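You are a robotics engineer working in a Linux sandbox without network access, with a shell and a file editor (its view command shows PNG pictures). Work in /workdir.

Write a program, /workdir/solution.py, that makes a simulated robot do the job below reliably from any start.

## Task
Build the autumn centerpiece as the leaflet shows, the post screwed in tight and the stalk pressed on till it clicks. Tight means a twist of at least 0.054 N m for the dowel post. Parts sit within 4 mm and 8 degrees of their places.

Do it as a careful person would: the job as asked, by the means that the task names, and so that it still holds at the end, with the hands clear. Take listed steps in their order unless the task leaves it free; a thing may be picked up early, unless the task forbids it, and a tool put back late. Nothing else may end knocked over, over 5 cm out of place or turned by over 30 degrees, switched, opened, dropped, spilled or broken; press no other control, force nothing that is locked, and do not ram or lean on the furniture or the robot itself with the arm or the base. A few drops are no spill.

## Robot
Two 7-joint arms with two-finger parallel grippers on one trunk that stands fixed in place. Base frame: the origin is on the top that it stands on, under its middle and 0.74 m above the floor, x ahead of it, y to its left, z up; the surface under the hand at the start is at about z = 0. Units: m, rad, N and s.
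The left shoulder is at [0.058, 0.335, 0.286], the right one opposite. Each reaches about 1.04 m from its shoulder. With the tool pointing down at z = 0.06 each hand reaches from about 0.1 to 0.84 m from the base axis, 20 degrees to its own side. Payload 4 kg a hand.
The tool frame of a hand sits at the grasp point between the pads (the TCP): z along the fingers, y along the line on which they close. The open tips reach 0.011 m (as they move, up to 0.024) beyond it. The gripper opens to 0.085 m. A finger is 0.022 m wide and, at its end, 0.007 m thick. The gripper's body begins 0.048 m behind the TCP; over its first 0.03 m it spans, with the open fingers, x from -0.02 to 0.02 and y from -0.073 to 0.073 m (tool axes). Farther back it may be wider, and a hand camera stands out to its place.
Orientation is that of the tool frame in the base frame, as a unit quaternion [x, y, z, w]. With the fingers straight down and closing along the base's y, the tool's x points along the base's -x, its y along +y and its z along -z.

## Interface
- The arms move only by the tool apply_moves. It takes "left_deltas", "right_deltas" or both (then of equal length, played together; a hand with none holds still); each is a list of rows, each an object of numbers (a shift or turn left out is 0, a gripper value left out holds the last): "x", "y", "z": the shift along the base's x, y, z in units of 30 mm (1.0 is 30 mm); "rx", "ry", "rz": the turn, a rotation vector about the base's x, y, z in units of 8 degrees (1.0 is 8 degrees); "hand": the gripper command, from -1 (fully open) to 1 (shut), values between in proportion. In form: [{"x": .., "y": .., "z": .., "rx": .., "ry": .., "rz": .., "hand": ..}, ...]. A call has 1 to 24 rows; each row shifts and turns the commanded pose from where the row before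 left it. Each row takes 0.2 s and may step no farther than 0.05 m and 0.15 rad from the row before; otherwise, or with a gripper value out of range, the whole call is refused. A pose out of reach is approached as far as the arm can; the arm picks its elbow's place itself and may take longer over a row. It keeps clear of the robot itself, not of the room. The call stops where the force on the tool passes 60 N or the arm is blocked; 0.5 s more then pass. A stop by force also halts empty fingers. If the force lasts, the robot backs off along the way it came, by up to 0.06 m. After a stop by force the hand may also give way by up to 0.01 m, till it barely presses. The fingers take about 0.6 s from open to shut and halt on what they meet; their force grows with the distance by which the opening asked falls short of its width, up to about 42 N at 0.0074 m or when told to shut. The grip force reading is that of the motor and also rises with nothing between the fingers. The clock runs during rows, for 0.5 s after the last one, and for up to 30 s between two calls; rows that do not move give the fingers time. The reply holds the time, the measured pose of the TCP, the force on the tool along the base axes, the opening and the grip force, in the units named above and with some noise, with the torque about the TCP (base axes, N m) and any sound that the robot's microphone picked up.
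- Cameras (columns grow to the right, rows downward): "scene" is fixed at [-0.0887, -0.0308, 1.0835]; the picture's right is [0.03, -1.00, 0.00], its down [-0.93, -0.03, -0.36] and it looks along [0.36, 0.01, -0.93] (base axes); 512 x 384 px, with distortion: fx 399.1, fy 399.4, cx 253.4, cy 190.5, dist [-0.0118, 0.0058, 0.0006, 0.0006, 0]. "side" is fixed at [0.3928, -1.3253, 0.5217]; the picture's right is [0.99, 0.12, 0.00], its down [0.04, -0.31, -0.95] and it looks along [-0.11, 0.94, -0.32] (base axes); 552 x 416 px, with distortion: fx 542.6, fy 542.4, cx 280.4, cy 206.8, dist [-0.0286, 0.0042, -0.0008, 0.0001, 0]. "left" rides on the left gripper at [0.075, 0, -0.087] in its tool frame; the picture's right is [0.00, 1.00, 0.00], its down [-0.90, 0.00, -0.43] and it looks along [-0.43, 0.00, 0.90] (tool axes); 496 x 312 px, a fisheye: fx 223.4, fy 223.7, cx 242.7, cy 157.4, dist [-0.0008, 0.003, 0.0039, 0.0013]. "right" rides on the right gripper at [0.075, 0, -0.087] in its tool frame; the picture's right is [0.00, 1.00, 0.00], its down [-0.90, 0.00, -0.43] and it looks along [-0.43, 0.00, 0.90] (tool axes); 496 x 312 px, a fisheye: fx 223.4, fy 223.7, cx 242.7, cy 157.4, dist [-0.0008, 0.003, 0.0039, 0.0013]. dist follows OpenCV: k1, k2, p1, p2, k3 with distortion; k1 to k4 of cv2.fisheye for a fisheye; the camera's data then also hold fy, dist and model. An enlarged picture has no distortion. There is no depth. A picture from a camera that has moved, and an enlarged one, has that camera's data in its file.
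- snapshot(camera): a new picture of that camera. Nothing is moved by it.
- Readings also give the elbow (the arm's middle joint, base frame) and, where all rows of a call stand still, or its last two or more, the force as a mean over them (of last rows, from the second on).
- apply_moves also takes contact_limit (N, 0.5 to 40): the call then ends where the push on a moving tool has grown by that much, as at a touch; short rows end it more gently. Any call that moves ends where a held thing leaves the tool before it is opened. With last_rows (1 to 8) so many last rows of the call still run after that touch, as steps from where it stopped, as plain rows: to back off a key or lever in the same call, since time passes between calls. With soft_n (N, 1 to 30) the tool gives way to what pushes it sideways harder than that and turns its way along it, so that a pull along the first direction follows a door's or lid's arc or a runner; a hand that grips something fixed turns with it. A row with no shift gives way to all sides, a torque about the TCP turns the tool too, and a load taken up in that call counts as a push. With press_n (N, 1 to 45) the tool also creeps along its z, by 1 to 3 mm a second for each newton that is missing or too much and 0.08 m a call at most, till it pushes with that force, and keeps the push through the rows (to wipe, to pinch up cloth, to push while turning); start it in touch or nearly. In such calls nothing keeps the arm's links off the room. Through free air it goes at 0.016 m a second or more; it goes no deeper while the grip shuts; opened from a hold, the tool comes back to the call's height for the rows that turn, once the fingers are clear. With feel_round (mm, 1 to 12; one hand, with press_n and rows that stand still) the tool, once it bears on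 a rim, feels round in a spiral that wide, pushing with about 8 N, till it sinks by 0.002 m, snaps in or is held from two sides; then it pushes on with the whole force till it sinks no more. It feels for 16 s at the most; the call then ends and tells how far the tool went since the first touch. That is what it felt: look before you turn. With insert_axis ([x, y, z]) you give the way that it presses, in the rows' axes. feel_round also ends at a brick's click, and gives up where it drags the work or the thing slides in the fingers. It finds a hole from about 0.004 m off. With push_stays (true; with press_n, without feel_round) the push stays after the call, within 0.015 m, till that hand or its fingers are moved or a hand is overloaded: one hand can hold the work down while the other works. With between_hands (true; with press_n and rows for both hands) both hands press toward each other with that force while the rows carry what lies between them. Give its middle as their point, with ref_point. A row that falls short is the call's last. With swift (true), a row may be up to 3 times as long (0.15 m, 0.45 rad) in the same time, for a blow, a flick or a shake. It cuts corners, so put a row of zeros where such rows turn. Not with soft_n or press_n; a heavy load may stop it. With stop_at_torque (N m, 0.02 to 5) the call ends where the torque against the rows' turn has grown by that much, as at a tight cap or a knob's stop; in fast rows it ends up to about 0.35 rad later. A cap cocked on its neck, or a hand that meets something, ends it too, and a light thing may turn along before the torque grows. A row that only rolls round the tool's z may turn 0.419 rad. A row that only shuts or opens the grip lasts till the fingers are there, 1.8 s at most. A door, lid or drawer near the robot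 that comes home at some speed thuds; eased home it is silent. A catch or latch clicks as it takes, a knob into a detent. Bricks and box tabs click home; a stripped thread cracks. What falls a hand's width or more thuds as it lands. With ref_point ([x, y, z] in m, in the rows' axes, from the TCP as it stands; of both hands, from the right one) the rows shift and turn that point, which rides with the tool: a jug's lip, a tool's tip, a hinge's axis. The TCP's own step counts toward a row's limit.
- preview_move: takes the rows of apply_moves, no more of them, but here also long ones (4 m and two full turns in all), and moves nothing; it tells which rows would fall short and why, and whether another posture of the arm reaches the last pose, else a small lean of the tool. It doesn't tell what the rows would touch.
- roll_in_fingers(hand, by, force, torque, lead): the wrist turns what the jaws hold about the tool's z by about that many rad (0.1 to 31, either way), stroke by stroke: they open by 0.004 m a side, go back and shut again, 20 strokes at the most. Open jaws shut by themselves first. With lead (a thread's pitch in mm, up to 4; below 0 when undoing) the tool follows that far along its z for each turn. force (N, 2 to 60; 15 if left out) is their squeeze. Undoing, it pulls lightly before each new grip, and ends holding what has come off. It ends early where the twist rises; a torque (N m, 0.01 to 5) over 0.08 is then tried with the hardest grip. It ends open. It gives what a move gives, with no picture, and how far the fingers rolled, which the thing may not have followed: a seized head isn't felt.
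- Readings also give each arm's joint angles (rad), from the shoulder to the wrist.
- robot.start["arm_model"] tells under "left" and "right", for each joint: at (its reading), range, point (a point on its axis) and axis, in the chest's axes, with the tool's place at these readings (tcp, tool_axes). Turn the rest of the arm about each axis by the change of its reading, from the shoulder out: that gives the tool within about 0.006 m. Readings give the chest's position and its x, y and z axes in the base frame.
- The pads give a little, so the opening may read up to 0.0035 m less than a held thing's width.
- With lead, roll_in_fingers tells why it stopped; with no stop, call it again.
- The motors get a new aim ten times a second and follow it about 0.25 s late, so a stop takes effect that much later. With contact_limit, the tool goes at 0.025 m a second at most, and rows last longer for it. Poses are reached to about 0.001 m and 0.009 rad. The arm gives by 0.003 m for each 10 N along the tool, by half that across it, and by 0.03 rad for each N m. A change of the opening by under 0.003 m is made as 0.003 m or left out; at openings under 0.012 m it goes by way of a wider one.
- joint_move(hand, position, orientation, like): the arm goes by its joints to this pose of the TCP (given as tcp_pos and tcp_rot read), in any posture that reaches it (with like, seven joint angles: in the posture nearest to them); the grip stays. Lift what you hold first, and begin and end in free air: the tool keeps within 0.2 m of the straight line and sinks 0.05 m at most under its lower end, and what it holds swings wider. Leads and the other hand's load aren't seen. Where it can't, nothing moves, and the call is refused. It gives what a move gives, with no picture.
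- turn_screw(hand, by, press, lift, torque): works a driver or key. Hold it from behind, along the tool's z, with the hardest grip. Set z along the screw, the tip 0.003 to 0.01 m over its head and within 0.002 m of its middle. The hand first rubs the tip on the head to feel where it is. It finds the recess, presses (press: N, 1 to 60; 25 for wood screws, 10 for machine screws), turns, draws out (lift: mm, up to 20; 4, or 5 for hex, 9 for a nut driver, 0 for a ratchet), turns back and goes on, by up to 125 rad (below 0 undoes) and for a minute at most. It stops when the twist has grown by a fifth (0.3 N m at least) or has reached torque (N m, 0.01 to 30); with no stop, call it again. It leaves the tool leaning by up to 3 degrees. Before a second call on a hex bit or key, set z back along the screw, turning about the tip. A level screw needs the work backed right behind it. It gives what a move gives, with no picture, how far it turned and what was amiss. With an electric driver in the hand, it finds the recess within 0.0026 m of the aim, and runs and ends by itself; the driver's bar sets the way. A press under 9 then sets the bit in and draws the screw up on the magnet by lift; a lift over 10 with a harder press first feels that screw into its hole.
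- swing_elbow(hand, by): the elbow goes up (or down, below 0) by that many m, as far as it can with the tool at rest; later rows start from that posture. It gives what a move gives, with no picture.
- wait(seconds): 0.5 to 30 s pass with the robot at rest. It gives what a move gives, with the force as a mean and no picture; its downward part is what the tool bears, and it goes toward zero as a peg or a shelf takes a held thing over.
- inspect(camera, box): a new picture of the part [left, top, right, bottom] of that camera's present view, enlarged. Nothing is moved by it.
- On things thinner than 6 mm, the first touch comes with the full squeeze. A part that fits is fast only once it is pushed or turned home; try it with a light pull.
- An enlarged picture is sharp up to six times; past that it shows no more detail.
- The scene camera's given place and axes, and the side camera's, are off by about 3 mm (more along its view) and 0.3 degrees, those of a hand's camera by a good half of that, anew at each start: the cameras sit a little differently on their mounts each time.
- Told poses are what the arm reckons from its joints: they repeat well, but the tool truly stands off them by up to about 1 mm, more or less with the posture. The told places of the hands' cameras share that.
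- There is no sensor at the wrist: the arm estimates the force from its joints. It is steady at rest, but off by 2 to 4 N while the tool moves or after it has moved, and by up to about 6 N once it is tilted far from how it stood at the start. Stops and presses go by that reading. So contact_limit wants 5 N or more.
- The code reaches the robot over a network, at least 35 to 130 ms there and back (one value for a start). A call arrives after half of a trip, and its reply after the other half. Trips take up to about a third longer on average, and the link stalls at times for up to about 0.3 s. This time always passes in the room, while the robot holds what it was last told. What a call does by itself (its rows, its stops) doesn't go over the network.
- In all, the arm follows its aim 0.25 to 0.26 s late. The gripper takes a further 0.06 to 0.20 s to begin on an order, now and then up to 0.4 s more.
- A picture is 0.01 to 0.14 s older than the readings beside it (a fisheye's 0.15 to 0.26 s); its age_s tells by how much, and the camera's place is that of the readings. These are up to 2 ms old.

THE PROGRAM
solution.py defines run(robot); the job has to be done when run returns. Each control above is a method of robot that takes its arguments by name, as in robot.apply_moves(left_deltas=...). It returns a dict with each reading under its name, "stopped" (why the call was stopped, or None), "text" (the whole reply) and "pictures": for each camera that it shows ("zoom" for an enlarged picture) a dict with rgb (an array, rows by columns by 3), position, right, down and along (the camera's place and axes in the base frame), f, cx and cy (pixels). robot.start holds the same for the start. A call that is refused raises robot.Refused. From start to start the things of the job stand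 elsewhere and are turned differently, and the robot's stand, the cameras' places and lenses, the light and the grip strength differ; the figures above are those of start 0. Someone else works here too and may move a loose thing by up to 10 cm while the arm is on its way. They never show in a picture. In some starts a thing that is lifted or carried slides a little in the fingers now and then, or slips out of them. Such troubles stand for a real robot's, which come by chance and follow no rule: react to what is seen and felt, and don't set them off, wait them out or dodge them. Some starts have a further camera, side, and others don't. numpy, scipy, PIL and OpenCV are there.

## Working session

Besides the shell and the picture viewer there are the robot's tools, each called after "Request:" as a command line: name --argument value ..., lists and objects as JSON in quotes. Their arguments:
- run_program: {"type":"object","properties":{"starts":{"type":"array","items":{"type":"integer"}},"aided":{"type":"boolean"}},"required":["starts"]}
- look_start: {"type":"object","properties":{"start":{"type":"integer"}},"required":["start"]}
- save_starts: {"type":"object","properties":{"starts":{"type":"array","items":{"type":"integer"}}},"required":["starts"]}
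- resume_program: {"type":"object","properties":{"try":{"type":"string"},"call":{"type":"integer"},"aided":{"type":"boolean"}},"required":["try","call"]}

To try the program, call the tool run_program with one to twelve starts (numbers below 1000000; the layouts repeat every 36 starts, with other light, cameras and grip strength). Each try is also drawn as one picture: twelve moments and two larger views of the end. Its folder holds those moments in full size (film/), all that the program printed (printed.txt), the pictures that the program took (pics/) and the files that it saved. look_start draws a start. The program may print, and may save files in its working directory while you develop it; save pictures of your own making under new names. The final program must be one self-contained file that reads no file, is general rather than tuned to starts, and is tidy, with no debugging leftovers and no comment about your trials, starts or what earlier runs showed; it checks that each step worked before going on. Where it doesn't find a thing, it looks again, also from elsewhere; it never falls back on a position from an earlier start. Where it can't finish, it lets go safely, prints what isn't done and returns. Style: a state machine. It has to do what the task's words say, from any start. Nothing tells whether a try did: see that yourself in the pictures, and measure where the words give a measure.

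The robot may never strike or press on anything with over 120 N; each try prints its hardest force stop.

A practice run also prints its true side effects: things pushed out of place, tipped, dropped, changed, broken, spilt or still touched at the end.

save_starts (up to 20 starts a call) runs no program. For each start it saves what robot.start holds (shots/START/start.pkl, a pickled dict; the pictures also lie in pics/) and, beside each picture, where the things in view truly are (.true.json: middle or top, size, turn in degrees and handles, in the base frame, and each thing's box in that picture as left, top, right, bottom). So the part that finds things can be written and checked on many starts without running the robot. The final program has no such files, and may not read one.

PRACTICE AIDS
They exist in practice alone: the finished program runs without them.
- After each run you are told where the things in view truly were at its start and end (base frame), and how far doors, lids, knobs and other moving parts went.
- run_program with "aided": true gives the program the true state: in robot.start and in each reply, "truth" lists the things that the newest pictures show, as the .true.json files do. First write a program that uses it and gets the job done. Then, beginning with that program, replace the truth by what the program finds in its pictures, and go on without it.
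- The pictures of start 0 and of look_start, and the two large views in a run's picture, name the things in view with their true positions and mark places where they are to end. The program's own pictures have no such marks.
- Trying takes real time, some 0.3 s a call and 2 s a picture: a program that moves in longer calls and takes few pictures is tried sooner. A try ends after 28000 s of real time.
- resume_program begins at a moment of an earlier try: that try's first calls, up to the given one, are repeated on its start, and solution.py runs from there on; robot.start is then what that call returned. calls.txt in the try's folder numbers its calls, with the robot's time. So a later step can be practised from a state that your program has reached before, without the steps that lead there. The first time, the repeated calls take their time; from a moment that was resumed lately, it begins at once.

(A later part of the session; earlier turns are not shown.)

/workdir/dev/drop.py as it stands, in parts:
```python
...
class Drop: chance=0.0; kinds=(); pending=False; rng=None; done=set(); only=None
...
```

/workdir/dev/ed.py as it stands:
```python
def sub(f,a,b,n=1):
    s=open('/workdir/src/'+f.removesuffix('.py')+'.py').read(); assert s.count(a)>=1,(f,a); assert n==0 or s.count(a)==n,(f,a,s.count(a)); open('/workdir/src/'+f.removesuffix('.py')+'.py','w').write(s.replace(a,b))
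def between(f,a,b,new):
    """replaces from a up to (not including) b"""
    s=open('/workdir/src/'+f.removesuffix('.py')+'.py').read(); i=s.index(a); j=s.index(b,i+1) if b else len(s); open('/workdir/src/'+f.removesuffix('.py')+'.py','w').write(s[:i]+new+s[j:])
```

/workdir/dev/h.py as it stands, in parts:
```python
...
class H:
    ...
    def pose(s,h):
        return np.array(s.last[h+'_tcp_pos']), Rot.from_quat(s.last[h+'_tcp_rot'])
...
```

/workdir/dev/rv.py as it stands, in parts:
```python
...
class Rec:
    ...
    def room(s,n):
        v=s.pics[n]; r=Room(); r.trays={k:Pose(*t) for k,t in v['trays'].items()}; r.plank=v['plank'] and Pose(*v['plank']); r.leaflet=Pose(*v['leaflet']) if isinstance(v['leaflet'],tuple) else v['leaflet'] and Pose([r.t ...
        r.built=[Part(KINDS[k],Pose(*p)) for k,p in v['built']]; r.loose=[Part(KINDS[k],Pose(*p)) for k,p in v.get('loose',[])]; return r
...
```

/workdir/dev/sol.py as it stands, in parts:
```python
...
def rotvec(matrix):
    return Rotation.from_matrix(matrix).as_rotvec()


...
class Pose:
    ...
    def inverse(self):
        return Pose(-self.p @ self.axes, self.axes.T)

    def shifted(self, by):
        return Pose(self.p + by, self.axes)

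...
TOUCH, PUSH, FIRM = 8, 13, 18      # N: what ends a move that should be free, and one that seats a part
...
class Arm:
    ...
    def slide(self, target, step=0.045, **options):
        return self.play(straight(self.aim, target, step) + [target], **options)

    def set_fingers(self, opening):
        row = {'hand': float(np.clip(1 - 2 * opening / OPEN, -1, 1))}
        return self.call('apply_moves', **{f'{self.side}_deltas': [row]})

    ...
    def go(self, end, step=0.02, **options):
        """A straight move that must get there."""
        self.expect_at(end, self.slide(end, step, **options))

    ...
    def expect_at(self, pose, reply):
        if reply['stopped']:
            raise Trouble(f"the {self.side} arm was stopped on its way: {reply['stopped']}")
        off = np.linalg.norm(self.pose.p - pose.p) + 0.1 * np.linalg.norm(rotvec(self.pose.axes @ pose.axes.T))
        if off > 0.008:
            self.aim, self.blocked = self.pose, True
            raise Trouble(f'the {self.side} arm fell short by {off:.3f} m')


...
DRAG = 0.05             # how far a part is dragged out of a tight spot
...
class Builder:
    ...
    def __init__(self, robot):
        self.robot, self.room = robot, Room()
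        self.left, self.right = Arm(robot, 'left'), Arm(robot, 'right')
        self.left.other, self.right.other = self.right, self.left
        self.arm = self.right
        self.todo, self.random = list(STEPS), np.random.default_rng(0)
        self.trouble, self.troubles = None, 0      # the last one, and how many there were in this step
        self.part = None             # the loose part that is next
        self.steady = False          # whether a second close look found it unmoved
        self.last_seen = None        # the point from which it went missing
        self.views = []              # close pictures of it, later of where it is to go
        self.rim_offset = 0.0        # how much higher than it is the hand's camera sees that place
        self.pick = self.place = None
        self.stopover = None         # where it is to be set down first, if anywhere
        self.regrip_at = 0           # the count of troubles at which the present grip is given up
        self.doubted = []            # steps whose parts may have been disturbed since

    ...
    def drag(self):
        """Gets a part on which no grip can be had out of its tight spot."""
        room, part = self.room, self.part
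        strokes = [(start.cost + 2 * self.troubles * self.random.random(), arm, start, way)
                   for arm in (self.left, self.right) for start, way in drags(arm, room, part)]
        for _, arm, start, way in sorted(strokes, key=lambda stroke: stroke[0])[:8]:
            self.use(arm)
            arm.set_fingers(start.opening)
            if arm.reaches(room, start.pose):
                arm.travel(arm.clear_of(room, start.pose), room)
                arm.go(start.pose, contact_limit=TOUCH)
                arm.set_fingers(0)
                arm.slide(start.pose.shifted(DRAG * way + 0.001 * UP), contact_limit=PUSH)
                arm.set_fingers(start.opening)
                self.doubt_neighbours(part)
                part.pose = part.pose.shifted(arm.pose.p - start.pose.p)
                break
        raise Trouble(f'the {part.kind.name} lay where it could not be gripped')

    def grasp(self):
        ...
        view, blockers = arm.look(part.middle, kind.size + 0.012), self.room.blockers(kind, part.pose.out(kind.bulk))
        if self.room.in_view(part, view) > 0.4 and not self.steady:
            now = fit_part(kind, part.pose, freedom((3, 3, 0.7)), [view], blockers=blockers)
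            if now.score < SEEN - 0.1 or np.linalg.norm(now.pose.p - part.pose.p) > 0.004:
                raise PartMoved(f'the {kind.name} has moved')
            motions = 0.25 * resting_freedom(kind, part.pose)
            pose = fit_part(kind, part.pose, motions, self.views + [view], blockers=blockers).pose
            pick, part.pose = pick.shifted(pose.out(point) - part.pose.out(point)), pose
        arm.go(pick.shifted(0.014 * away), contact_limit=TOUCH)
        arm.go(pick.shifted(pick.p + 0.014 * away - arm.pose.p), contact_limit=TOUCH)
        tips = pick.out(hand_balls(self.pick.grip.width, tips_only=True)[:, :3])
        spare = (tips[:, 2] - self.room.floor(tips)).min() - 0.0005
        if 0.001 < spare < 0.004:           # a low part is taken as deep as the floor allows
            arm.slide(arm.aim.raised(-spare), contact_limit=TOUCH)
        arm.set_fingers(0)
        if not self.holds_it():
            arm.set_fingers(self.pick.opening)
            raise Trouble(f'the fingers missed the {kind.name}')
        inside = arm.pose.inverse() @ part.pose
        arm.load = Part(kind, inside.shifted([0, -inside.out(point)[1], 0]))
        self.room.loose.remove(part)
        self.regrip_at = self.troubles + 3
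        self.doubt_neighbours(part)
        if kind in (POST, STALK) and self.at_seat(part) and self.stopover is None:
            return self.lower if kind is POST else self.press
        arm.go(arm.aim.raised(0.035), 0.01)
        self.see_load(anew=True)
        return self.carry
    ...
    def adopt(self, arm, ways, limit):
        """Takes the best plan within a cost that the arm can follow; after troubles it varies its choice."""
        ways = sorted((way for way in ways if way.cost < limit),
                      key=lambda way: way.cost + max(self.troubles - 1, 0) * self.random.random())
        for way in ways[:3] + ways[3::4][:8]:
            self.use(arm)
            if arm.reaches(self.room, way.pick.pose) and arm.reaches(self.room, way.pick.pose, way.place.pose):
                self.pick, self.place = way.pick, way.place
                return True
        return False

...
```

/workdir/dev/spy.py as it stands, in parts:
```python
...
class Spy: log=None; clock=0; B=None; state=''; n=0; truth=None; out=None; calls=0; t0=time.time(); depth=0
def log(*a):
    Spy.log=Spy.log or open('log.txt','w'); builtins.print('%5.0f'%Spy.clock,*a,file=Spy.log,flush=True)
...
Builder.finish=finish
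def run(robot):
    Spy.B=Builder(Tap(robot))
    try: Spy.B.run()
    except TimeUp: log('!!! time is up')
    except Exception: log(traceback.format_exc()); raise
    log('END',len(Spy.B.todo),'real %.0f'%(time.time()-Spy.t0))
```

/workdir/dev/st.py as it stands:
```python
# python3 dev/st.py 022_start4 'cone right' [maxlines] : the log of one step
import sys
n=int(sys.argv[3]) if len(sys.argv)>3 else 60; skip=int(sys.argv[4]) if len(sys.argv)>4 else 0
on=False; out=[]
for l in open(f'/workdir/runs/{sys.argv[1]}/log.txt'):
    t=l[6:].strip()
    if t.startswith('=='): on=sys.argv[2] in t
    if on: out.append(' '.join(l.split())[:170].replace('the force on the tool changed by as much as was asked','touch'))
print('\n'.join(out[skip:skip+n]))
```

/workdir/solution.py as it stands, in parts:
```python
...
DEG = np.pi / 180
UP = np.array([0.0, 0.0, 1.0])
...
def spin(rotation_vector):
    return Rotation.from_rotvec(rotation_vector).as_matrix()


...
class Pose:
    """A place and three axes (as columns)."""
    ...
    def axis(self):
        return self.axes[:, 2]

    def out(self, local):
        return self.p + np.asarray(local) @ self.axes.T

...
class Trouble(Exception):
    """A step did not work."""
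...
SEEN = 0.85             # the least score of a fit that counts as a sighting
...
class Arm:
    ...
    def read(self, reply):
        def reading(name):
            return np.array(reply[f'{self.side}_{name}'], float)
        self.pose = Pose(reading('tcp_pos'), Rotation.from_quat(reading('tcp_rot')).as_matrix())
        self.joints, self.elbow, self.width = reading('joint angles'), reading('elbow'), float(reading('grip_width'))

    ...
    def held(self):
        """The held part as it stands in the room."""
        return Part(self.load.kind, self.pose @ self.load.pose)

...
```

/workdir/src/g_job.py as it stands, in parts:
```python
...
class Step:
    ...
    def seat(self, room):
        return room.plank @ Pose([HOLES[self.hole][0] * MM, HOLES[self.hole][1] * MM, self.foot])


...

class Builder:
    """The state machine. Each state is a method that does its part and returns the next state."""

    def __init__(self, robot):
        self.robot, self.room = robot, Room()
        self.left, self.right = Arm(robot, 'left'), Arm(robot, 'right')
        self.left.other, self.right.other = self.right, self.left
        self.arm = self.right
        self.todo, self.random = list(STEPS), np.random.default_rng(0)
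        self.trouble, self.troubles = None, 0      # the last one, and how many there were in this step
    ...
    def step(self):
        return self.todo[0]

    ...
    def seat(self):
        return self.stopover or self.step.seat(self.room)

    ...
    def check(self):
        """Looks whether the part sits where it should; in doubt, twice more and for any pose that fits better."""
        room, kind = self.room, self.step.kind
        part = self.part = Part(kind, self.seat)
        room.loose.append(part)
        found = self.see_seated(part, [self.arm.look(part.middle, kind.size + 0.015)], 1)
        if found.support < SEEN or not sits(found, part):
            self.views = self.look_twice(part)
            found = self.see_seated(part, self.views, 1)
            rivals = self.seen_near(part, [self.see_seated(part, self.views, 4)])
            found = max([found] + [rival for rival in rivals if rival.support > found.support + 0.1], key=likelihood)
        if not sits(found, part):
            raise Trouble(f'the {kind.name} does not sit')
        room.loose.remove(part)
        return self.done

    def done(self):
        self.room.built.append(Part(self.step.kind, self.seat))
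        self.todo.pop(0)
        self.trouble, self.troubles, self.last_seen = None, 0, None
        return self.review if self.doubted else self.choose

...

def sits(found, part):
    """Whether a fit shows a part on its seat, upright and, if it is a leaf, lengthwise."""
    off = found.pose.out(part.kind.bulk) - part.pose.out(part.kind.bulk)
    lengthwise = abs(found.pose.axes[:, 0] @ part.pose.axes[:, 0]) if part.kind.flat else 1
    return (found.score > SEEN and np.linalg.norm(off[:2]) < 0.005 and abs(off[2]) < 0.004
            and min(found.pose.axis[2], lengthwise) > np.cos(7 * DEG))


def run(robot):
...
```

```bash
cd /workdir; python3 dev/st.py 028_start59 'large leaf' 90 | grep -v preview; cat dev/drop.py
```

```text
222 == large leaf at post #73 real 323
234 locate large leaf pics [23, 24] 1.31(1.29)+0.99 err [-0.6 -1.0 -1.2] tilt 0/0
234 plan left tilt 34 price 0.6 w 48 cost 3.3+3.4 open 64 drop 12 #83
247 load d[-0.3 0.1 0.4] 1.6deg large leaf pics [27] 1.16(1.16)+1.00 err [ 0.4 -0.6 -0.7] tilt 2/1
252 apply_moves #95 heard: thud F [ 1.4 -2.2 -0.4] z 166.0
253 DROPPED at [263.2 44.4 165.6]
253 !!! carry: dropped on purpose
253 recover #96
256 == large leaf at post #98 real 352
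256 search #98
261 ~~ moved large wooden leaf [294.0 191.0 56.0] -> [283.0 85.0 8.0] tilt 1 6 yaw -90.0 -74.0
261 == large leaf at post #102 real 358
267 locate large leaf pics [29, 30] 1.34(1.32)+0.99 err [-0.1 -0.9 -0.7] tilt 7/6
279 plan right stopover tilt 34 price 11.5 w 48 cost 18.7+2.0 open 53 drop 4 #112
293 apply_moves #118 stopped in row 2 (right hand): touch F [ 0.1 -0.5 -2.4] z 46.3
293 FAILED large leaf pics [29, 30, 32] 1.14(0.87)+0.99 err [ 0.1 -0.7 -0.9] tilt 7/6
293 !!! grasp: the right arm was stopped on its way: stopped in row 2 (right hand): touch; the commanded pose now lies on 
293 recover #118
295 == large leaf at post #120 real 390
316 locate large leaf pics [33, 34] 1.27(1.21)+1.00 err [ 0.1 0.3 -1.7] tilt 7/6
326 plan right tilt -22 price 11.2 w 48 cost 17.6+6.4 open 53 drop 12 #134
343 apply_moves #140 stopped in row 2 (right hand): touch F [0.4 1.8 0.3] z 49.9
343 FAILED large leaf pics [33, 34, 36] 1.00(0.49)+1.00 err [ 0.2 0.2 -1.8] tilt 7/6
343 !!! grasp: the right arm was stopped on its way: stopped in row 2 (right hand): touch; the commanded pose now lies on 
343 recover #140
346 == large leaf at post #142 real 433
371 locate large leaf pics [37, 38] 1.28(1.23)+1.00 err [ 0.1 -0.0 -1.7] tilt 7/6
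382 plan right tilt -22 price 11.2 w 48 cost 17.7+6.4 open 53 drop 12 #158
399 apply_moves #164 stopped in row 2 (right hand): touch F [ 0.1 -0.3 -0.1] z 49.5
399 FAILED large leaf pics [37, 38, 40] 1.05(0.64)+1.00 err [ 0.2 -0.1 -1.9] tilt 6/6
399 !!! grasp: the right arm was stopped on its way: stopped in row 2 (right hand): touch; the commanded pose now lies on 
399 recover #164
401 == large leaf at post #166 real 485
426 locate large leaf pics [41, 42] 1.27(1.19)+1.00 err [ 0.3 0.1 -1.8] tilt 7/6
437 plan right tilt -22 price 11.2 w 48 cost 17.7+6.4 open 53 drop 12 #181
453 apply_moves #187 stopped in row 2 (right hand): touch F [ 0.2 -0.3 0.8] z 49.5
453 FAILED large leaf pics [41, 42, 44] 1.01(0.52)+1.00 err [ 0.4 0.1 -1.9] tilt 7/6
453 !!! grasp: the right arm was stopped on its way: stopped in row 2 (right hand): touch; the commanded pose now lies on 
453 recover #187
456 == large leaf at post #189 real 530
481 locate large leaf pics [45, 46] 1.22(1.15)+1.00 err [ 0.3 0.1 -1.5] tilt 7/6
494 plan right tilt -22 price 11.2 w 48 cost 17.6+6.4 open 53 drop 12 #206
510 apply_moves #212 stopped in row 2 (right hand): touch F [ 0.4 0.9 -0.6] z 49.9
510 FAILED large leaf pics [45, 46, 48] 0.98(0.52)+1.00 err [ 0.3 0.0 -1.6] tilt 7/6
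510 !!! grasp: the right arm was stopped on its way: stopped in row 2 (right hand): touch; the commanded pose now lies on 
510 recover #212
513 == large leaf at post #214 real 579
538 locate large leaf pics [49, 50] 1.26(1.18)+1.00 err [ 0.5 0.1 -1.8] tilt 7/6
548 plan right tilt -22 price 11.2 w 48 cost 17.7+6.4 open 53 drop 12 #229
564 apply_moves #235 stopped in row 2 (right hand): touch F [-0.4 0.8 -0.6] z 49.9
564 FAILED large leaf pics [49, 50, 52] 1.03(0.59)+1.00 err [ 0.6 0.1 -1.9] tilt 7/6
564 !!! grasp: the right arm was stopped on its way: stopped in row 2 (right hand): touch; the commanded pose now lies on 
564 recover #235
567 == large leaf at post #237 real 626
592 locate large leaf pics [53, 54] 1.34(1.31)+1.00 err [-0.2 -0.3 -0.8] tilt 7/6
604 plan right tilt -22 price 13.2 w 48 cost 18.7+7.0 open 57 drop 12 #254
626 load d[ 2.2 -0.2 1.5] 0.3deg large leaf pics [57] 1.22(1.22)+1.00 err [ 0.7 -1.5 -1.5] tilt 6/6
633 guide post pics [58, 59] 0.72(0.69)+0.50 err [ 0.3 -1.0 -0.0] tilt 0/0
633 load d[0.2 0.1 0.0] 0.7deg large leaf pics [60] 1.27(1.27)+1.00 err [ 0.4 -1.3 -0.9] tilt 1/1
637 load d[ 0.0 -0.0 -0.1] 0.3deg large leaf pics [61] 1.26(1.26)+1.00 err [-0.2 -2.0 -1.0] tilt 0/1
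637 guide post pics [58, 59, 61] 0.72(0.68)+0.50 err [ 0.3 -1.0 -0.0] tilt 0/0
642 insert foot z 150.8 F [-0.6 0.7 -0.6] w 45.9 #279
648 lower foot z 43.3 F [ 1.0 -0.2 0.0] w 45.9 #281
652 check large leaf pics [62] 1.31(1.31)+0.86 err [-0.1 -2.1 -0.2] tilt 0/0
# practice-only: drops parts in mid-carry
class Drop: chance=0.0; kinds=(); pending=False; rng=None; done=set(); only=None
_travel=Arm.travel
def travel(s,end,room,opening=None):
    B=Spy.B
    if s.load is not None and Spy.state=='carry' and B.step.name not in Drop.done:
        Drop.done.add(B.step.name)
        Drop.rng=Drop.rng or np.random.default_rng(int(abs(room.plank.p[1])*1e7))
        if Drop.rng.random()<Drop.chance or s.load.kind in Drop.kinds:
            P=s.route(s.aim,end,room); k=max(2,int(Drop.rng.uniform(0.15,1)*len(P)))
            s.play(P[:k-1]); s.play(P[k-1:k+1],0.085); s.set_fingers(0); log('    DROPPED at',s.pose.p*1000)
            raise Trouble('dropped on purpose')
    return _travel(s,end,room,opening)
Arm.travel=travel
_init=Builder.__init__
def init(s,robot):
    _init(s,robot)
    if Drop.only: s.todo=[STEPS[i] for i in Drop.only]
Builder.__init__=init
```

```bash
cd /workdir; python3 dev/rv.py 028_start59 33,34,36,55 4
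```

```text
(no output)
```

View /workdir/m.png

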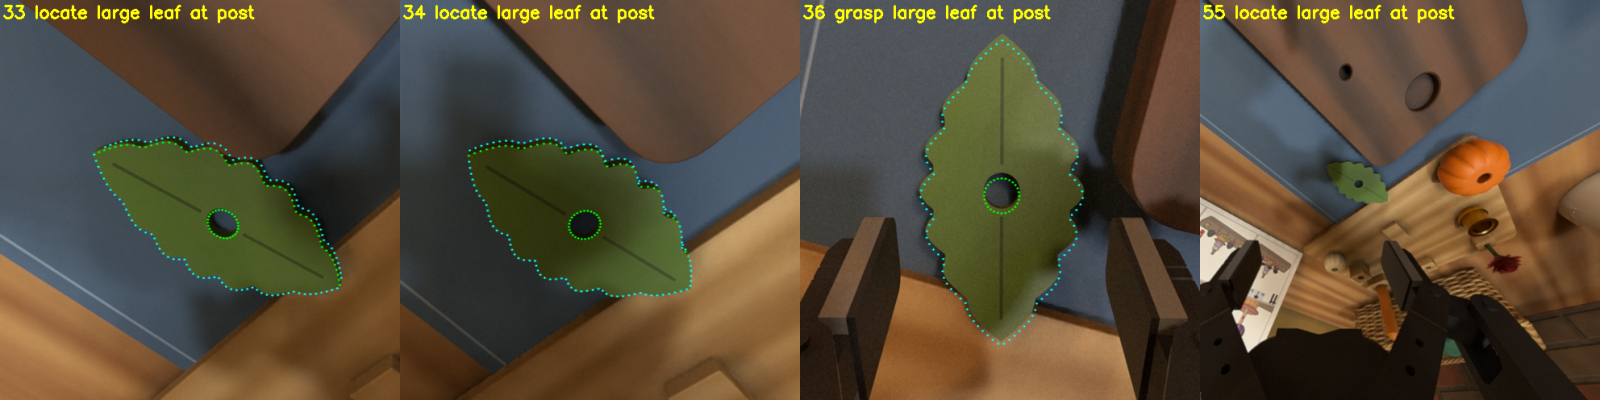

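```bash
cd /workdir; cat src/a_geo.py; cat dev/ed.py; cat dev/build.py; cat src/d1_room.py
```

```text
"""Builds the autumn centerpiece of the leaflet with a two-armed robot.

Lengths are metres in the base frame; tables of dimensions are written in millimetres.
"""
from dataclasses import dataclass, field, replace
from functools import cached_property, lru_cache

import cv2
import numpy as np
from scipy import ndimage
from scipy.optimize import linear_sum_assignment
from scipy.spatial.transform import Rotation

MM = 0.001
DEG = np.pi / 180
UP = np.array([0.0, 0.0, 1.0])


# ---------------------------------------------------------------- geometry

def unit(v):
    v = np.asarray(v, float)
    return v / np.maximum(np.linalg.norm(v, axis=-1, keepdims=True), 1e-12)


def wrap(angle):
    return (angle + np.pi) % (2 * np.pi) - np.pi


def spin(rotation_vector):
    return Rotation.from_rotvec(rotation_vector).as_matrix()


def rotvec(matrix):
    return Rotation.from_matrix(matrix).as_rotvec()


def heading(angle):
    return np.stack([np.cos(angle), np.sin(angle), np.zeros_like(angle)], -1)


def leaning(axis):
    """The smallest turn that takes the vertical to this axis."""
    side = np.cross(UP, axis)
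    if np.linalg.norm(side) < 1e-9:
        side = np.array([1.0, 0.0, 0.0])
    return spin(unit(side) * np.arccos(np.clip(axis[2], -1, 1)))


def tool_axes(yaw, tilt=0.0):
    """Fingers down. A tilt above 0 swings them toward the azimuth yaw, which lowers the camera."""
    return spin(np.multiply.outer(yaw, UP)) @ spin([0, -tilt, 0]) @ np.diag([-1.0, 1.0, -1.0])


def yaw_of(axes):
    return np.arctan2(-axes[..., 0, 1], axes[..., 1, 1])


class Pose:
    """A place and three axes (as columns)."""

    def __init__(self, p, axes=np.eye(3)):
        self.p, self.axes = np.array(p, float), np.array(axes, float)

    @property
    def axis(self):
        return self.axes[:, 2]

    def out(self, local):
        return self.p + np.asarray(local) @ self.axes.T

    def into(self, point):
        return (np.asarray(point) - self.p) @ self.axes

    def __matmul__(self, other):
        return Pose(self.out(other.p), self.axes @ other.axes)

    def inverse(self):
        return Pose(-self.p @ self.axes, self.axes.T)

    def shifted(self, by):
        return Pose(self.p + by, self.axes)

    def raised(self, by):
        return self.shifted(by * UP)

    def toward(self, other, share):
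        turn = spin(share * rotvec(other.axes @ self.axes.T))
        return Pose(self.p + share * (other.p - self.p), turn @ self.axes)


class Trouble(Exception):
    """A step did not work."""
def sub(f,a,b,n=1):
    s=open('/workdir/src/'+f.removesuffix('.py')+'.py').read(); assert s.count(a)>=1,(f,a); assert n==0 or s.count(a)==n,(f,a,s.count(a)); open('/workdir/src/'+f.removesuffix('.py')+'.py','w').write(s.replace(a,b))
def between(f,a,b,new):
    """replaces from a up to (not including) b"""
    s=open('/workdir/src/'+f.removesuffix('.py')+'.py').read(); i=s.index(a); j=s.index(b,i+1) if b else len(s); open('/workdir/src/'+f.removesuffix('.py')+'.py','w').write(s[:i]+new+s[j:])
import glob,sys
# build.py [extra files appended]  -> solution.py and dev/sol.py (library copy without extras)
src=''.join(open(f).read() for f in sorted(glob.glob('/workdir/src/*.py')))
open('/workdir/dev/sol.py','w').write(src)
open('/workdir/solution.py','w').write(src+''.join('\n\n'+open(f).read() for f in sys.argv[1:]))


# ---------------------------------------------------------------- room for the hand

def fingertip(width):
    """How far the fingertips reach beyond the TCP at an opening."""
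    return (24.3 - 57.15 * (1 - np.cos(np.arcsin((width / MM / 2 - 5) / 57.15)))) * MM


def bar(start, end, radius):
    """Balls (x, y, z, radius) along a line."""
    count = int(np.linalg.norm(np.subtract(end, start)) / max(radius, 7)) + 2
    return np.c_[np.linspace(start, end, count), np.full(count, radius)]


@lru_cache(64)
def hand_balls(width, tips_only=False):
    """The gripper with its camera and wrist as balls in the tool frame."""
    y, z = width / MM / 2, fingertip(width) / MM
    knuckle = (55 + 0.18 * y, -63 - 0.56 * y)
    half = [bar((-11, y, z), (11, y, z), 0), bar((-11, y + 7, z), (11, y + 7, z), 0)]
    if tips_only:
        return np.vstack(half + [tip * [1, -1, 1, 1] for tip in half]) * MM
    for x in (-11, 0, 11):
        half += [bar((x, y, z), (x, y, z - 38), 0), bar((x, y + 12.5, z - 6), (x, y + 12.5, z - 40), 0),
                 bar((x * 0.64, y + 7, z - 43), (x * 0.64, y + 25, z - 50), 7),
                 bar((x * 0.64, y + 25, z - 50), (x * 0.64, *knuckle), 7),
                 bar((x * 1.23, y + 7, z - 43), (x * 1.23, 12.7, -77), 6)]
    half += [bar((0, *knuckle), (0, 30, -90), 12)]
    across = [(0, -60, 8, 12), (0, -78, 22, 20), (-10, -98, 14, 20), (10, -98, 14, 20),   # palm
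              (-48, -88, 12, 5), (-37, -88, 12, 5), (-48, -101, 12, 5), (-48, -114, 12, 5),
              (68, -95, 18, 4), (77, -91, 18, 4), (85, -88, 18, 4), (90, -96, 18, 4),     # camera
              (94, -104, 18, 4), (72, -106, 18, 6), (60, -113, 12, 4), (49, -118, 12, 4), (40, -124, 12, 4),
              (47, -152, 36, 10), (67, -152, 36, 10)]
    half += [bar((x, 0, z), (x, reach, z), radius) for x, z, reach, radius in across]
    rim = [(32 * np.cos(a), 32 * np.sin(a), -108, 6) for a in np.linspace(0, np.pi, 13)]
    half = np.vstack(half + [rim])
    wrist = bar((0, 0, -140), (0, 0, -310), 42)
    return np.vstack([half, half[half[:, 1] > 0] * [1, -1, 1, 1], wrist]) * MM


def part_balls(part):
    """A part as balls, in the frame that its pose is given in."""
    kind = part.kind
    if kind.flat:
        reach = kind.radius - kind.width / 4
        local = [(x, y, kind.height / 2, 0.006) for x in np.linspace(-reach, reach, 5)
                 for y in (-kind.width / 2, kind.width / 2)]
    else:
        heights = np.linspace(0, kind.height, 8)
        local = [(0, 0, z, kind.radius_at(z)) for z in heights]
    local = np.array(local)
    return np.c_[part.pose.out(local[:, :3]), local[:, 3]]


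def prism(middle, top, radius=0.0, half=(0.0, 0.0), yaw=0.0):
    """An upright obstacle: a rectangle grown by a radius, solid from its top down."""
    return [middle[0], middle[1], yaw, half[0], half[1], radius, top]


def part_prisms(part):
    kind, pose = part.kind, part.pose
    lean = np.hypot(*pose.axis[:2])
    if kind.flat:
        along = pose.axes[:, 0]
        return [prism(pose.p, part.middle[2] + kind.height / 2 + lean * kind.radius, kind.width / 2,
                      (kind.radius - kind.width / 2, 0), np.arctan2(along[1], along[0]))]
    if lean < 0.1:
        z, r, _ = kind.profile.T
        z = z if pose.axis[2] > 0 else kind.height - z
        foot = part.middle[2] - kind.height / 2
        return [prism(part.middle, foot + z[r >= share * kind.radius].max() + gap, share * kind.radius)
                for share, gap in ((1.0, 0.004), (0.7, 0.002), (0.3, 0.0))]
    edges = np.linspace(0, kind.height, 5)
    prisms = []
    for low, high in zip(edges, edges[1:]):
        radius = kind.radius_at(np.linspace(low, high, 9)).max()
        middle, flat = pose.out([0, 0, (low + high) / 2]), radius * abs(pose.axis[2])
        top = middle[2] + radius * lean + (high - low) / 2 * abs(pose.axis[2])
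        prisms.append(prism(middle, top, flat, ((high - low) / 2 * lean, radius - flat),
                            np.arctan2(pose.axis[1], pose.axis[0])))
    return prisms


def placed_balls(balls, places, axes):
    """Balls of the tool frame at many poses: (pose, ball, 3) and their radii."""
    return places[:, None] + np.einsum('nij,kj->nki', axes, balls[:, :3]), balls[:, 3]


def beside(points, obstacle):
    """Level distance of points from a prism's side."""
    x, y, yaw, half_x, half_y, radius, _ = obstacle
    dx, dy = points[..., 0] - x, points[..., 1] - y
    along = abs(dx * np.cos(yaw) + dy * np.sin(yaw)) - half_x
    across = abs(dy * np.cos(yaw) - dx * np.sin(yaw)) - half_y
    inside = np.minimum(np.maximum(along, across), 0)
    return np.hypot(np.maximum(along, 0), np.maximum(across, 0)) + inside - radius


def clearances(points, radii, prisms):
    """(pose, prism): the gap between the balls of each pose and each prism."""
    gaps = np.full((len(points), len(prisms)), 0.05)
    lowest = (points[..., 2] - radii).min(0)
    for i, obstacle in enumerate(prisms):
        low = lowest < obstacle[-1] + 0.03
        if low.any():
            side, above = beside(points[:, low], obstacle), points[:, low, 2] - obstacle[-1]
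            gap = np.hypot(np.maximum(side, 0), np.maximum(above, 0)) + np.minimum(np.maximum(side, above), 0)
            gaps[:, i] = np.minimum((gap - radii[low]).min(1), 0.05)
    return gaps


# What the trays carry, from their middles.
TRAY_BLOCKS = {
    'left': [(95, 0, POST_BLOCK), (95, 72, CANDLE_BLOCK), (-3, 72, PEG_BLOCK), (-95, 72, PEG_BLOCK),
             (-5, -39, RISER)],
    'right': [(95, -50, CANDLE_BLOCK), (92, 45, PEG_BLOCK), (-98, 0, PEG_BLOCK), (-98, -75, PEG_BLOCK),
              (-3, 59, RISER)]}
LEAFLET_SLOPE = 1.8
SHEET = (Pose([0, 0, 0], spin([0, -np.arctan(LEAFLET_SLOPE), 0]) @ spin(-np.pi / 2 * UP))
         @ Pose([0, LEAFLET.width / 2, 0]))


@dataclass
class Room:
    """What the hands have to keep clear of."""
    trays: dict = field(default_factory=dict)     # side: pose of its middle
    plank: Pose = None
    leaflet: Pose = None                          # of the middle of its front edge
    loose: list = field(default_factory=list)
    built: list = field(default_factory=list)
    mirages: list = field(default_factory=list)   # sightings that a closer look did not bear out

    @property
    def shelf_y(self):
        """Of the edge of the shelf on the left wall."""
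        return self.trays['left'].p[1] + 0.31

    def parking(self, arm):
        """Where an idle hand waits: out on its own side, high above the table."""
        return Pose([0.33, self.trays[arm.side].p[1] + 0.15 * arm.sign, 0.27], tool_axes(arm.sign * 90 * DEG))

    def boards(self):
        return [Part(TRAY, tray) for tray in self.trays.values()] + [Part(PLANK, self.plank)] * (self.plank is not None)

    def blocks(self):
        return [Part(kind, tray @ Pose([x * MM, y * MM, TRAY.height]))
                for side, tray in self.trays.items() for x, y, kind in TRAY_BLOCKS[side]]

    def furniture(self):
        prisms = [prism((0, 0), 0, 5.0), prism((0, 0), 0.09, 0.055), prism((0.04, 0), 0.11, 0, (0.04, 0.033)),
                  prism((0.059, 0.335), 0.28, 0.05), prism((0.059, -0.335), 0.28, 0.05)]
        for part in self.boards() + self.blocks():
            half = part.kind.outline.max(0)
            corner = half[1] - part.kind.outline[0, 1]
            top = part.pose.p[2] + part.kind.height
            prisms.append(prism(part.pose.p, top, corner, half - corner, yaw_of(part.pose.axes)))
        if 'left' in self.trays:
            x, y, _ = self.trays['left'].p
            prisms.append(prism((x + 0.095, y + 0.27), 0.115, 0.02, (0.165, 0.105)))      # basket
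            prisms.append(prism((x + 0.48, 0), 1.0, 0, (0.1, 2.0)))                        # wall
        if self.leaflet is not None:
            steps = np.array([0, 4, 9, 17, 27, 40, 55, 73, 93, 116, 145]) * MM
            prisms += [prism(self.leaflet.out([0.1 + front, 0, 0]), 0.003 + LEAFLET_SLOPE * back, 0,
                             (0.1, LEAFLET.radius + 0.002), yaw_of(self.leaflet.axes))
                       for front, back in zip(steps, steps[1:])]
        return prisms

    def obstacles(self, without=None):
        prisms = self.furniture()
        for part in self.loose + self.built:
            if part is not without:
                prisms += part_prisms(part)
        return np.array(prisms)

    def floor(self, points):
        """The height of the table, tray, riser or plank at one point or many."""
        heights = [part.kind.height * (abs(part.pose.into(points)[..., :2]) < part.kind.outline.max(0)).all(-1)
                   for part in self.boards()]
        heights += [riser.p[2] * (np.linalg.norm((points - riser.p)[..., :2], axis=-1) < 0.015)
                    for riser in self.risers()]
        return np.max(heights, axis=0)

    def gap_under(self, part):
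        """How far a part floats over the floor, or sinks into it. The boards' edges aren't known exactly."""
        points = part.pose.out(part.kind.skin)
        floors = np.array([self.floor(points + nudge) for nudge in 0.004 * heading(np.arange(4) * np.pi / 2)])
        return max((points[:, 2] - floors.max(0)).min(), (floors.min(0) - points[:, 2]).max(), 0.0)

    def risers(self):
        """The poses in which a leaf lies on a tray's riser."""
        return [block.pose @ Pose(RISER.height * UP, spin(np.pi / 2 * UP))
                for block in self.blocks() if block.kind is RISER]

    def sockets(self, kind):
        """The poses in which a long part stands in a tray's block, or the post loose in the plank."""
        block_kind = {POST: POST_BLOCK, CANDLE: CANDLE_BLOCK}.get(kind)
        poses = [block.pose for block in self.blocks() if block.kind is block_kind]
        return poses + [self.plank @ Pose(np.r_[HOLES['post'][:2], 24] * MM)] * (kind is POST)

    def hidden(self, eye, point):
        """Whether tall furniture stands between the eye and a point, or over it."""
        line = np.linspace(point, eye, 40)
        return any(((beside(line, obstacle) < 0) & (line[:, 2] < obstacle[-1])).any()
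                   for obstacle in self.furniture() if obstacle[-1] > PLANK.height + 0.002)

    def blockers(self, kind, point):
        """What may hide a part of a kind at a point; a loose part at the very point is taken for the same thing."""
        loose = [part for part in self.loose if np.linalg.norm(part.pose.out(part.kind.bulk) - point) > 0.022]
        return [part for part in self.blocks() + [Part(PLANK, self.plank)] + self.built + loose
                if part.kind is not kind and np.linalg.norm(part.middle - point) < part.kind.size + kind.size + 0.06]

    def in_view(self, part, picture):
        """The share of a part that a picture should show."""
        eye, body = picture.camera.p, part.pose.out(part.kind.body)
        shown = picture.shows(body)
        for other in self.blockers(part.kind, part.pose.out(part.kind.bulk)):
            shown &= ~other.covers(eye, body)
        return shown.mean() * (not self.hidden(eye, part.middle))

    def move_plank(self, pose):
        """The plank has shifted, and with it what is built on it."""
        pose = Pose([*pose.p[:2], 0], spin(yaw_of(pose.axes) * UP))
        for part in self.built:
            part.pose = pose @ self.plank.inverse() @ part.pose
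        self.plank = pose

    def rise(self, balls, places, axes, margin):
        """For each pose, how far the balls must rise (or may sink, below 0) to pass over everything by a margin."""
        points, radii = placed_balls(balls, places, axes)
        rise = np.full(len(points), -1.0)
        for obstacle in self.obstacles():
            if obstacle[-1] < 0.27:
                near = beside(points, obstacle) < radii + margin
                rise = np.maximum(rise, np.where(near, obstacle[-1] + margin + radii - points[..., 2], -1).max(1))
        return rise
```

```bash
cd /workdir/dev; python3 - <<'E'
from ed import *
sub('a_geo','''    def toward(self, other, share):''','''    def gap_to(self, other):
        """How far it is from another pose; a turn counts as it shows 0.1 m away."""
        return np.linalg.norm(other.p - self.p) + 0.1 * np.linalg.norm(rotvec(other.axes @ self.axes.T))

    def toward(self, other, share):''')
sub('e_arm','''        off = np.linalg.norm(self.pose.p - pose.p) + 0.1 * np.linalg.norm(rotvec(self.pose.axes @ pose.axes.T))
        if off > 0.008:''','''        off = self.pose.gap_to(pose)
        if off > 0.008:''')
sub('g_job','''        self.pick = self.place = None
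''','''        self.pick = self.place = None
        self.snags = []              # the poses of grips that did not get hold of it
''')
sub('g_job','''        room, part = self.room, self.part
        strokes =''','''        room, part = self.room, self.part
        self.snags.clear()
        strokes =''')
sub('g_job','''                arm.set_fingers(0)
                arm.slide(start.pose.shifted(DRAG''','''                arm.set_fingers(max(start.opening - 0.02, 0))
                arm.slide(start.pose.shifted(DRAG''')
sub('g_job','''        arm.go(pick.shifted(0.014 * away), contact_limit=TOUCH)
''','''        self.snags.append(pick)
        arm.go(pick.shifted(0.014 * away), contact_limit=TOUCH)
''')
sub('g_job','''        inside = arm.pose.inverse() @ part.pose
''','''        self.snags.clear()
        inside = arm.pose.inverse() @ part.pose
''')
sub('g_job','''        ways = sorted((way for way in ways if way.cost < limit),
                      key=lambda way: way.cost + max(self.troubles - 1, 0) * self.random.random())
''','''        ways = [way for way in ways
                if way.cost < limit and all(self.snags.count(way.pick.pose) for snag in self.snags)]
        ways.sort(key=lambda way: way.cost + max(self.troubles - 1, 0) * self.random.random())
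''')
sub('g_job','''all(self.snags.count(way.pick.pose) for snag in self.snags)''','''all(way.pick.pose.gap_to(snag) > 0.006 for snag in self.snags)''')
E
grep -n "def best_fit" -A32 ../src/d2_find.py; grep -n "def fit_resting" -A22 ../src/d2_find.py;  grep -n "def resting_freedom" -A12 ../src/d2_find.py; grep -n "def likelihood" -A8 ../src/*.py
```

```text
175:def best_fit(kind, guesses, pictures, room, shift=3.5):
176-    """Tries the guesses roughly, and the best of them well."""
177-    rough = [fit_resting(kind, pose, resting_freedom(kind, pose, shift), pictures, room, 0.4) for pose in guesses]
178-    poses = [found.pose for found in sorted(rough, key=likelihood)[-3:]]
179-    fits = [fit_resting(kind, pose, 0.6 * resting_freedom(kind, pose), pictures, room) for pose in poses]
180-    for pose in [pose for pose in poses if abs(pose.axis[2]) > 0.97][-1:]:
181-        axes = leaning(pose.axis * np.sign(pose.axis[2])).T @ pose.axes
182-        level = Pose(pose.out(kind.bulk) - axes @ kind.bulk, axes)
183-        fits.append(fit_resting(kind, level, freedom((2, 2, 2), (0.5, 0.5, 4 * kind.flat)), pictures, room))
184-    return max(fits, key=likelihood)
185-
186-
187-def fit_at(kind, spot, pictures, room, stereo):
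188-    """The pose that best explains a spot."""
189-    raised = triangulated(kind, spot, pictures) if stereo else None
190-    views = pictures if stereo else best_views(kind, spot.at(room, kind.bulk[2]), pictures)
191-    return best_fit(kind, resting_poses(kind, spot, room, raised), views, room)
192-
193-
194-def fit_in_socket(kind, socket, pictures, room):
195-    views = [picture for picture in pictures if picture.shows(socket.out(kind.bulk))]
196-    motions = freedom((2.5, 2.5, 1), (1.2, 1.2, 0))
197-    found = fit_part(kind, socket, motions, views, socket.p, room.blockers(kind, socket.p))
198-    found.support += SOCKET_CREDIT
199-    return found
200-
201-
202-def light_bars(picture, room, count):
203-    """Where a picture shows a light bar of the post's size on the table: the pixels of its ends, likeliest first."""
204-    grid = 0.002
205-    xs, ys = np.meshgrid(*(np.arange(-0.3, 0.3, grid) + middle for middle in picture.focus[:2]), indexing='ij')
206-    points = np.dstack([xs, ys, np.full_like(xs, 0.018)])
207-    light = cv2.GaussianBlur(picture.tones[..., 2], (0, 0), 0.4 * grid * picture.scale(picture.focus))
165:def fit_resting(kind, pose, motions, pictures, room, effort=1.0):
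166-    """A fit that counts for less where nothing would bear the part, or where it would reach under the table."""
167-    found = fit_part(kind, pose, motions, pictures, blockers=room.blockers(kind, pose.out(kind.bulk)), effort=effort)
168-    found.support -= np.interp(room.gap_under(Part(kind, found.pose)), (0.003, 0.008), (0, 0.15))
169-    found.support -= np.interp(-found.pose.out(kind.skin)[:, 2].min(), (0.008, 0.02), (0, 0.4))
170-    if kind is POST:
171-        found.fill = 0.45 * fill_of(Part(replace(POST, colours=('pale', 'cream')), found.pose), pictures)
172-    return found
173-
174-
175-def best_fit(kind, guesses, pictures, room, shift=3.5):
176-    """Tries the guesses roughly, and the best of them well."""
177-    rough = [fit_resting(kind, pose, resting_freedom(kind, pose, shift), pictures, room, 0.4) for pose in guesses]
178-    poses = [found.pose for found in sorted(rough, key=likelihood)[-3:]]
179-    fits = [fit_resting(kind, pose, 0.6 * resting_freedom(kind, pose), pictures, room) for pose in poses]
180-    for pose in [pose for pose in poses if abs(pose.axis[2]) > 0.97][-1:]:
181-        axes = leaning(pose.axis * np.sign(pose.axis[2])).T @ pose.axes
182-        level = Pose(pose.out(kind.bulk) - axes @ kind.bulk, axes)
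183-        fits.append(fit_resting(kind, level, freedom((2, 2, 2), (0.5, 0.5, 4 * kind.flat)), pictures, room))
184-    return max(fits, key=likelihood)
185-
186-
187-def fit_at(kind, spot, pictures, room, stereo):
122:def resting_freedom(kind, pose, shift=3.5):
123-    """The motions that a fit may make from a guess of how a part rests."""
124-    turn = (2, 2, 12) if kind.flat else (3, 3, 0) if abs(pose.axis[2]) > 0.99 else (16, 10, 0)
125-    return np.c_[freedom((shift, shift, shift)), freedom(turn=turn, axes=pose.axes)]
126-
127-
128-def resting_poses(kind, spot, room, raised):
129-    """The ways in which the kind may rest at a spot; at a known height it may also lean on something."""
130-    for lean in kind.rests if raised is None or kind.flat else kind.rests + (40 * DEG, 145 * DEG):
131-        for yaw in range(0, 180, 30) if kind.flat else [0] if np.sin(lean) < 0.1 else range(0, 360, 45):
132-            axes = spin(yaw * DEG * UP) @ spin([0, lean, 0])
133-            rested = spot.at(room, kind.depth_under(lean))
134-            bulk = rested if raised is None or 0 < rested[2] - raised[2] < 0.015 else raised
../src/d2_find.py:160:def likelihood(found):
../src/d2_find.py-161-    """Parts mostly stand quite upright, and seldom on their heads."""
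../src/d2_find.py-162-    return found.score + 0.1 * found.pose.axis[2] + 0.04 * (abs(found.pose.axis[2]) > np.cos(1.5 * DEG))
../src/d2_find.py-163-
../src/d2_find.py-164-
../src/d2_find.py-165-def fit_resting(kind, pose, motions, pictures, room, effort=1.0):
../src/d2_find.py-166-    """A fit that counts for less where nothing would bear the part, or where it would reach under the table."""
../src/d2_find.py-167-    found = fit_part(kind, pose, motions, pictures, blockers=room.blockers(kind, pose.out(kind.bulk)), effort=effort)
../src/d2_find.py-168-    found.support -= np.interp(room.gap_under(Part(kind, found.pose)), (0.003, 0.008), (0, 0.15))
```

```bash
cd /workdir/dev; python3 - <<'E'
from ed import *
sub('g_job','''class Builder:
''','''class Askew(Trouble):
    """A leaf sits, but does not lie quite lengthwise."""


class Builder:
''')
sub('g_job','''            raise Trouble(f'the {kind.name} does not sit')
''','''            raise Trouble(f'the {kind.name} does not sit')
        allowed = (6.5 if isinstance(self.trouble, Askew) else 4) * DEG
        if kind.flat and abs(found.pose.axes[:, 0] @ part.pose.axes[:, 0]) < np.cos(allowed):
            raise Askew(f'the {kind.name} lies askew')
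''')
between('g_job','def sits(','def run(robot)','''def sits(found, part):
    """Whether a fit shows a part upright on its seat."""
    off = found.pose.out(part.kind.bulk) - part.pose.out(part.kind.bulk)
    return (found.score > SEEN and np.linalg.norm(off[:2]) < 0.005 and abs(off[2]) < 0.004
            and found.pose.axis[2] > np.cos(7 * DEG))


''')
E
cat > /workdir/dev/skew.py <<'E'
# practice-only: the first placing of each leaf is off by some degrees
class Skew: done=set(); by=6
_rel=Builder.release
def release(s):
    k=s.step.kind
    if k.flat and k not in Skew.done:
        Skew.done.add(k); a=s.arm; c=Pose(a.held().pose.p)
        sign=1 if int(abs(s.room.plank.p[1])*1e4)%2 else -1
        a.go(Pose(c.p,spin(sign*Skew.by*DEG*UP))@c.inverse()@a.aim,0.01); log('    SKEWED',sign*Skew.by)
    return _rel(s)
release.__name__='release'; Builder.release=release
E
cat > /tmp/cfg.py <<'E'
Drop.chance=0.0; Spy.cap=2500; Drop.only=[0,1,2,3,4]; Skew.by=7
E
cd /workdir; python3 dev/build.py dev/spy.py dev/drop.py dev/skew.py /tmp/cfg.py; python3 -c "import ast;ast.parse(open('solution.py').read())"; awk 'length>120' src/*.py; grep -n "def see_seated" -A4 src/g_job.py
```

```text
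614:    def see_seated(self, part, views, doubt):
615-        motions = doubt * freedom((1.2, 1.2, 2), (1.5, 1.5, 2 * part.kind.flat))
616-        return fit_part(part.kind, part.pose, motions, views, blockers=self.blockers(part))
617-
618-    def let_go(self, part):
```

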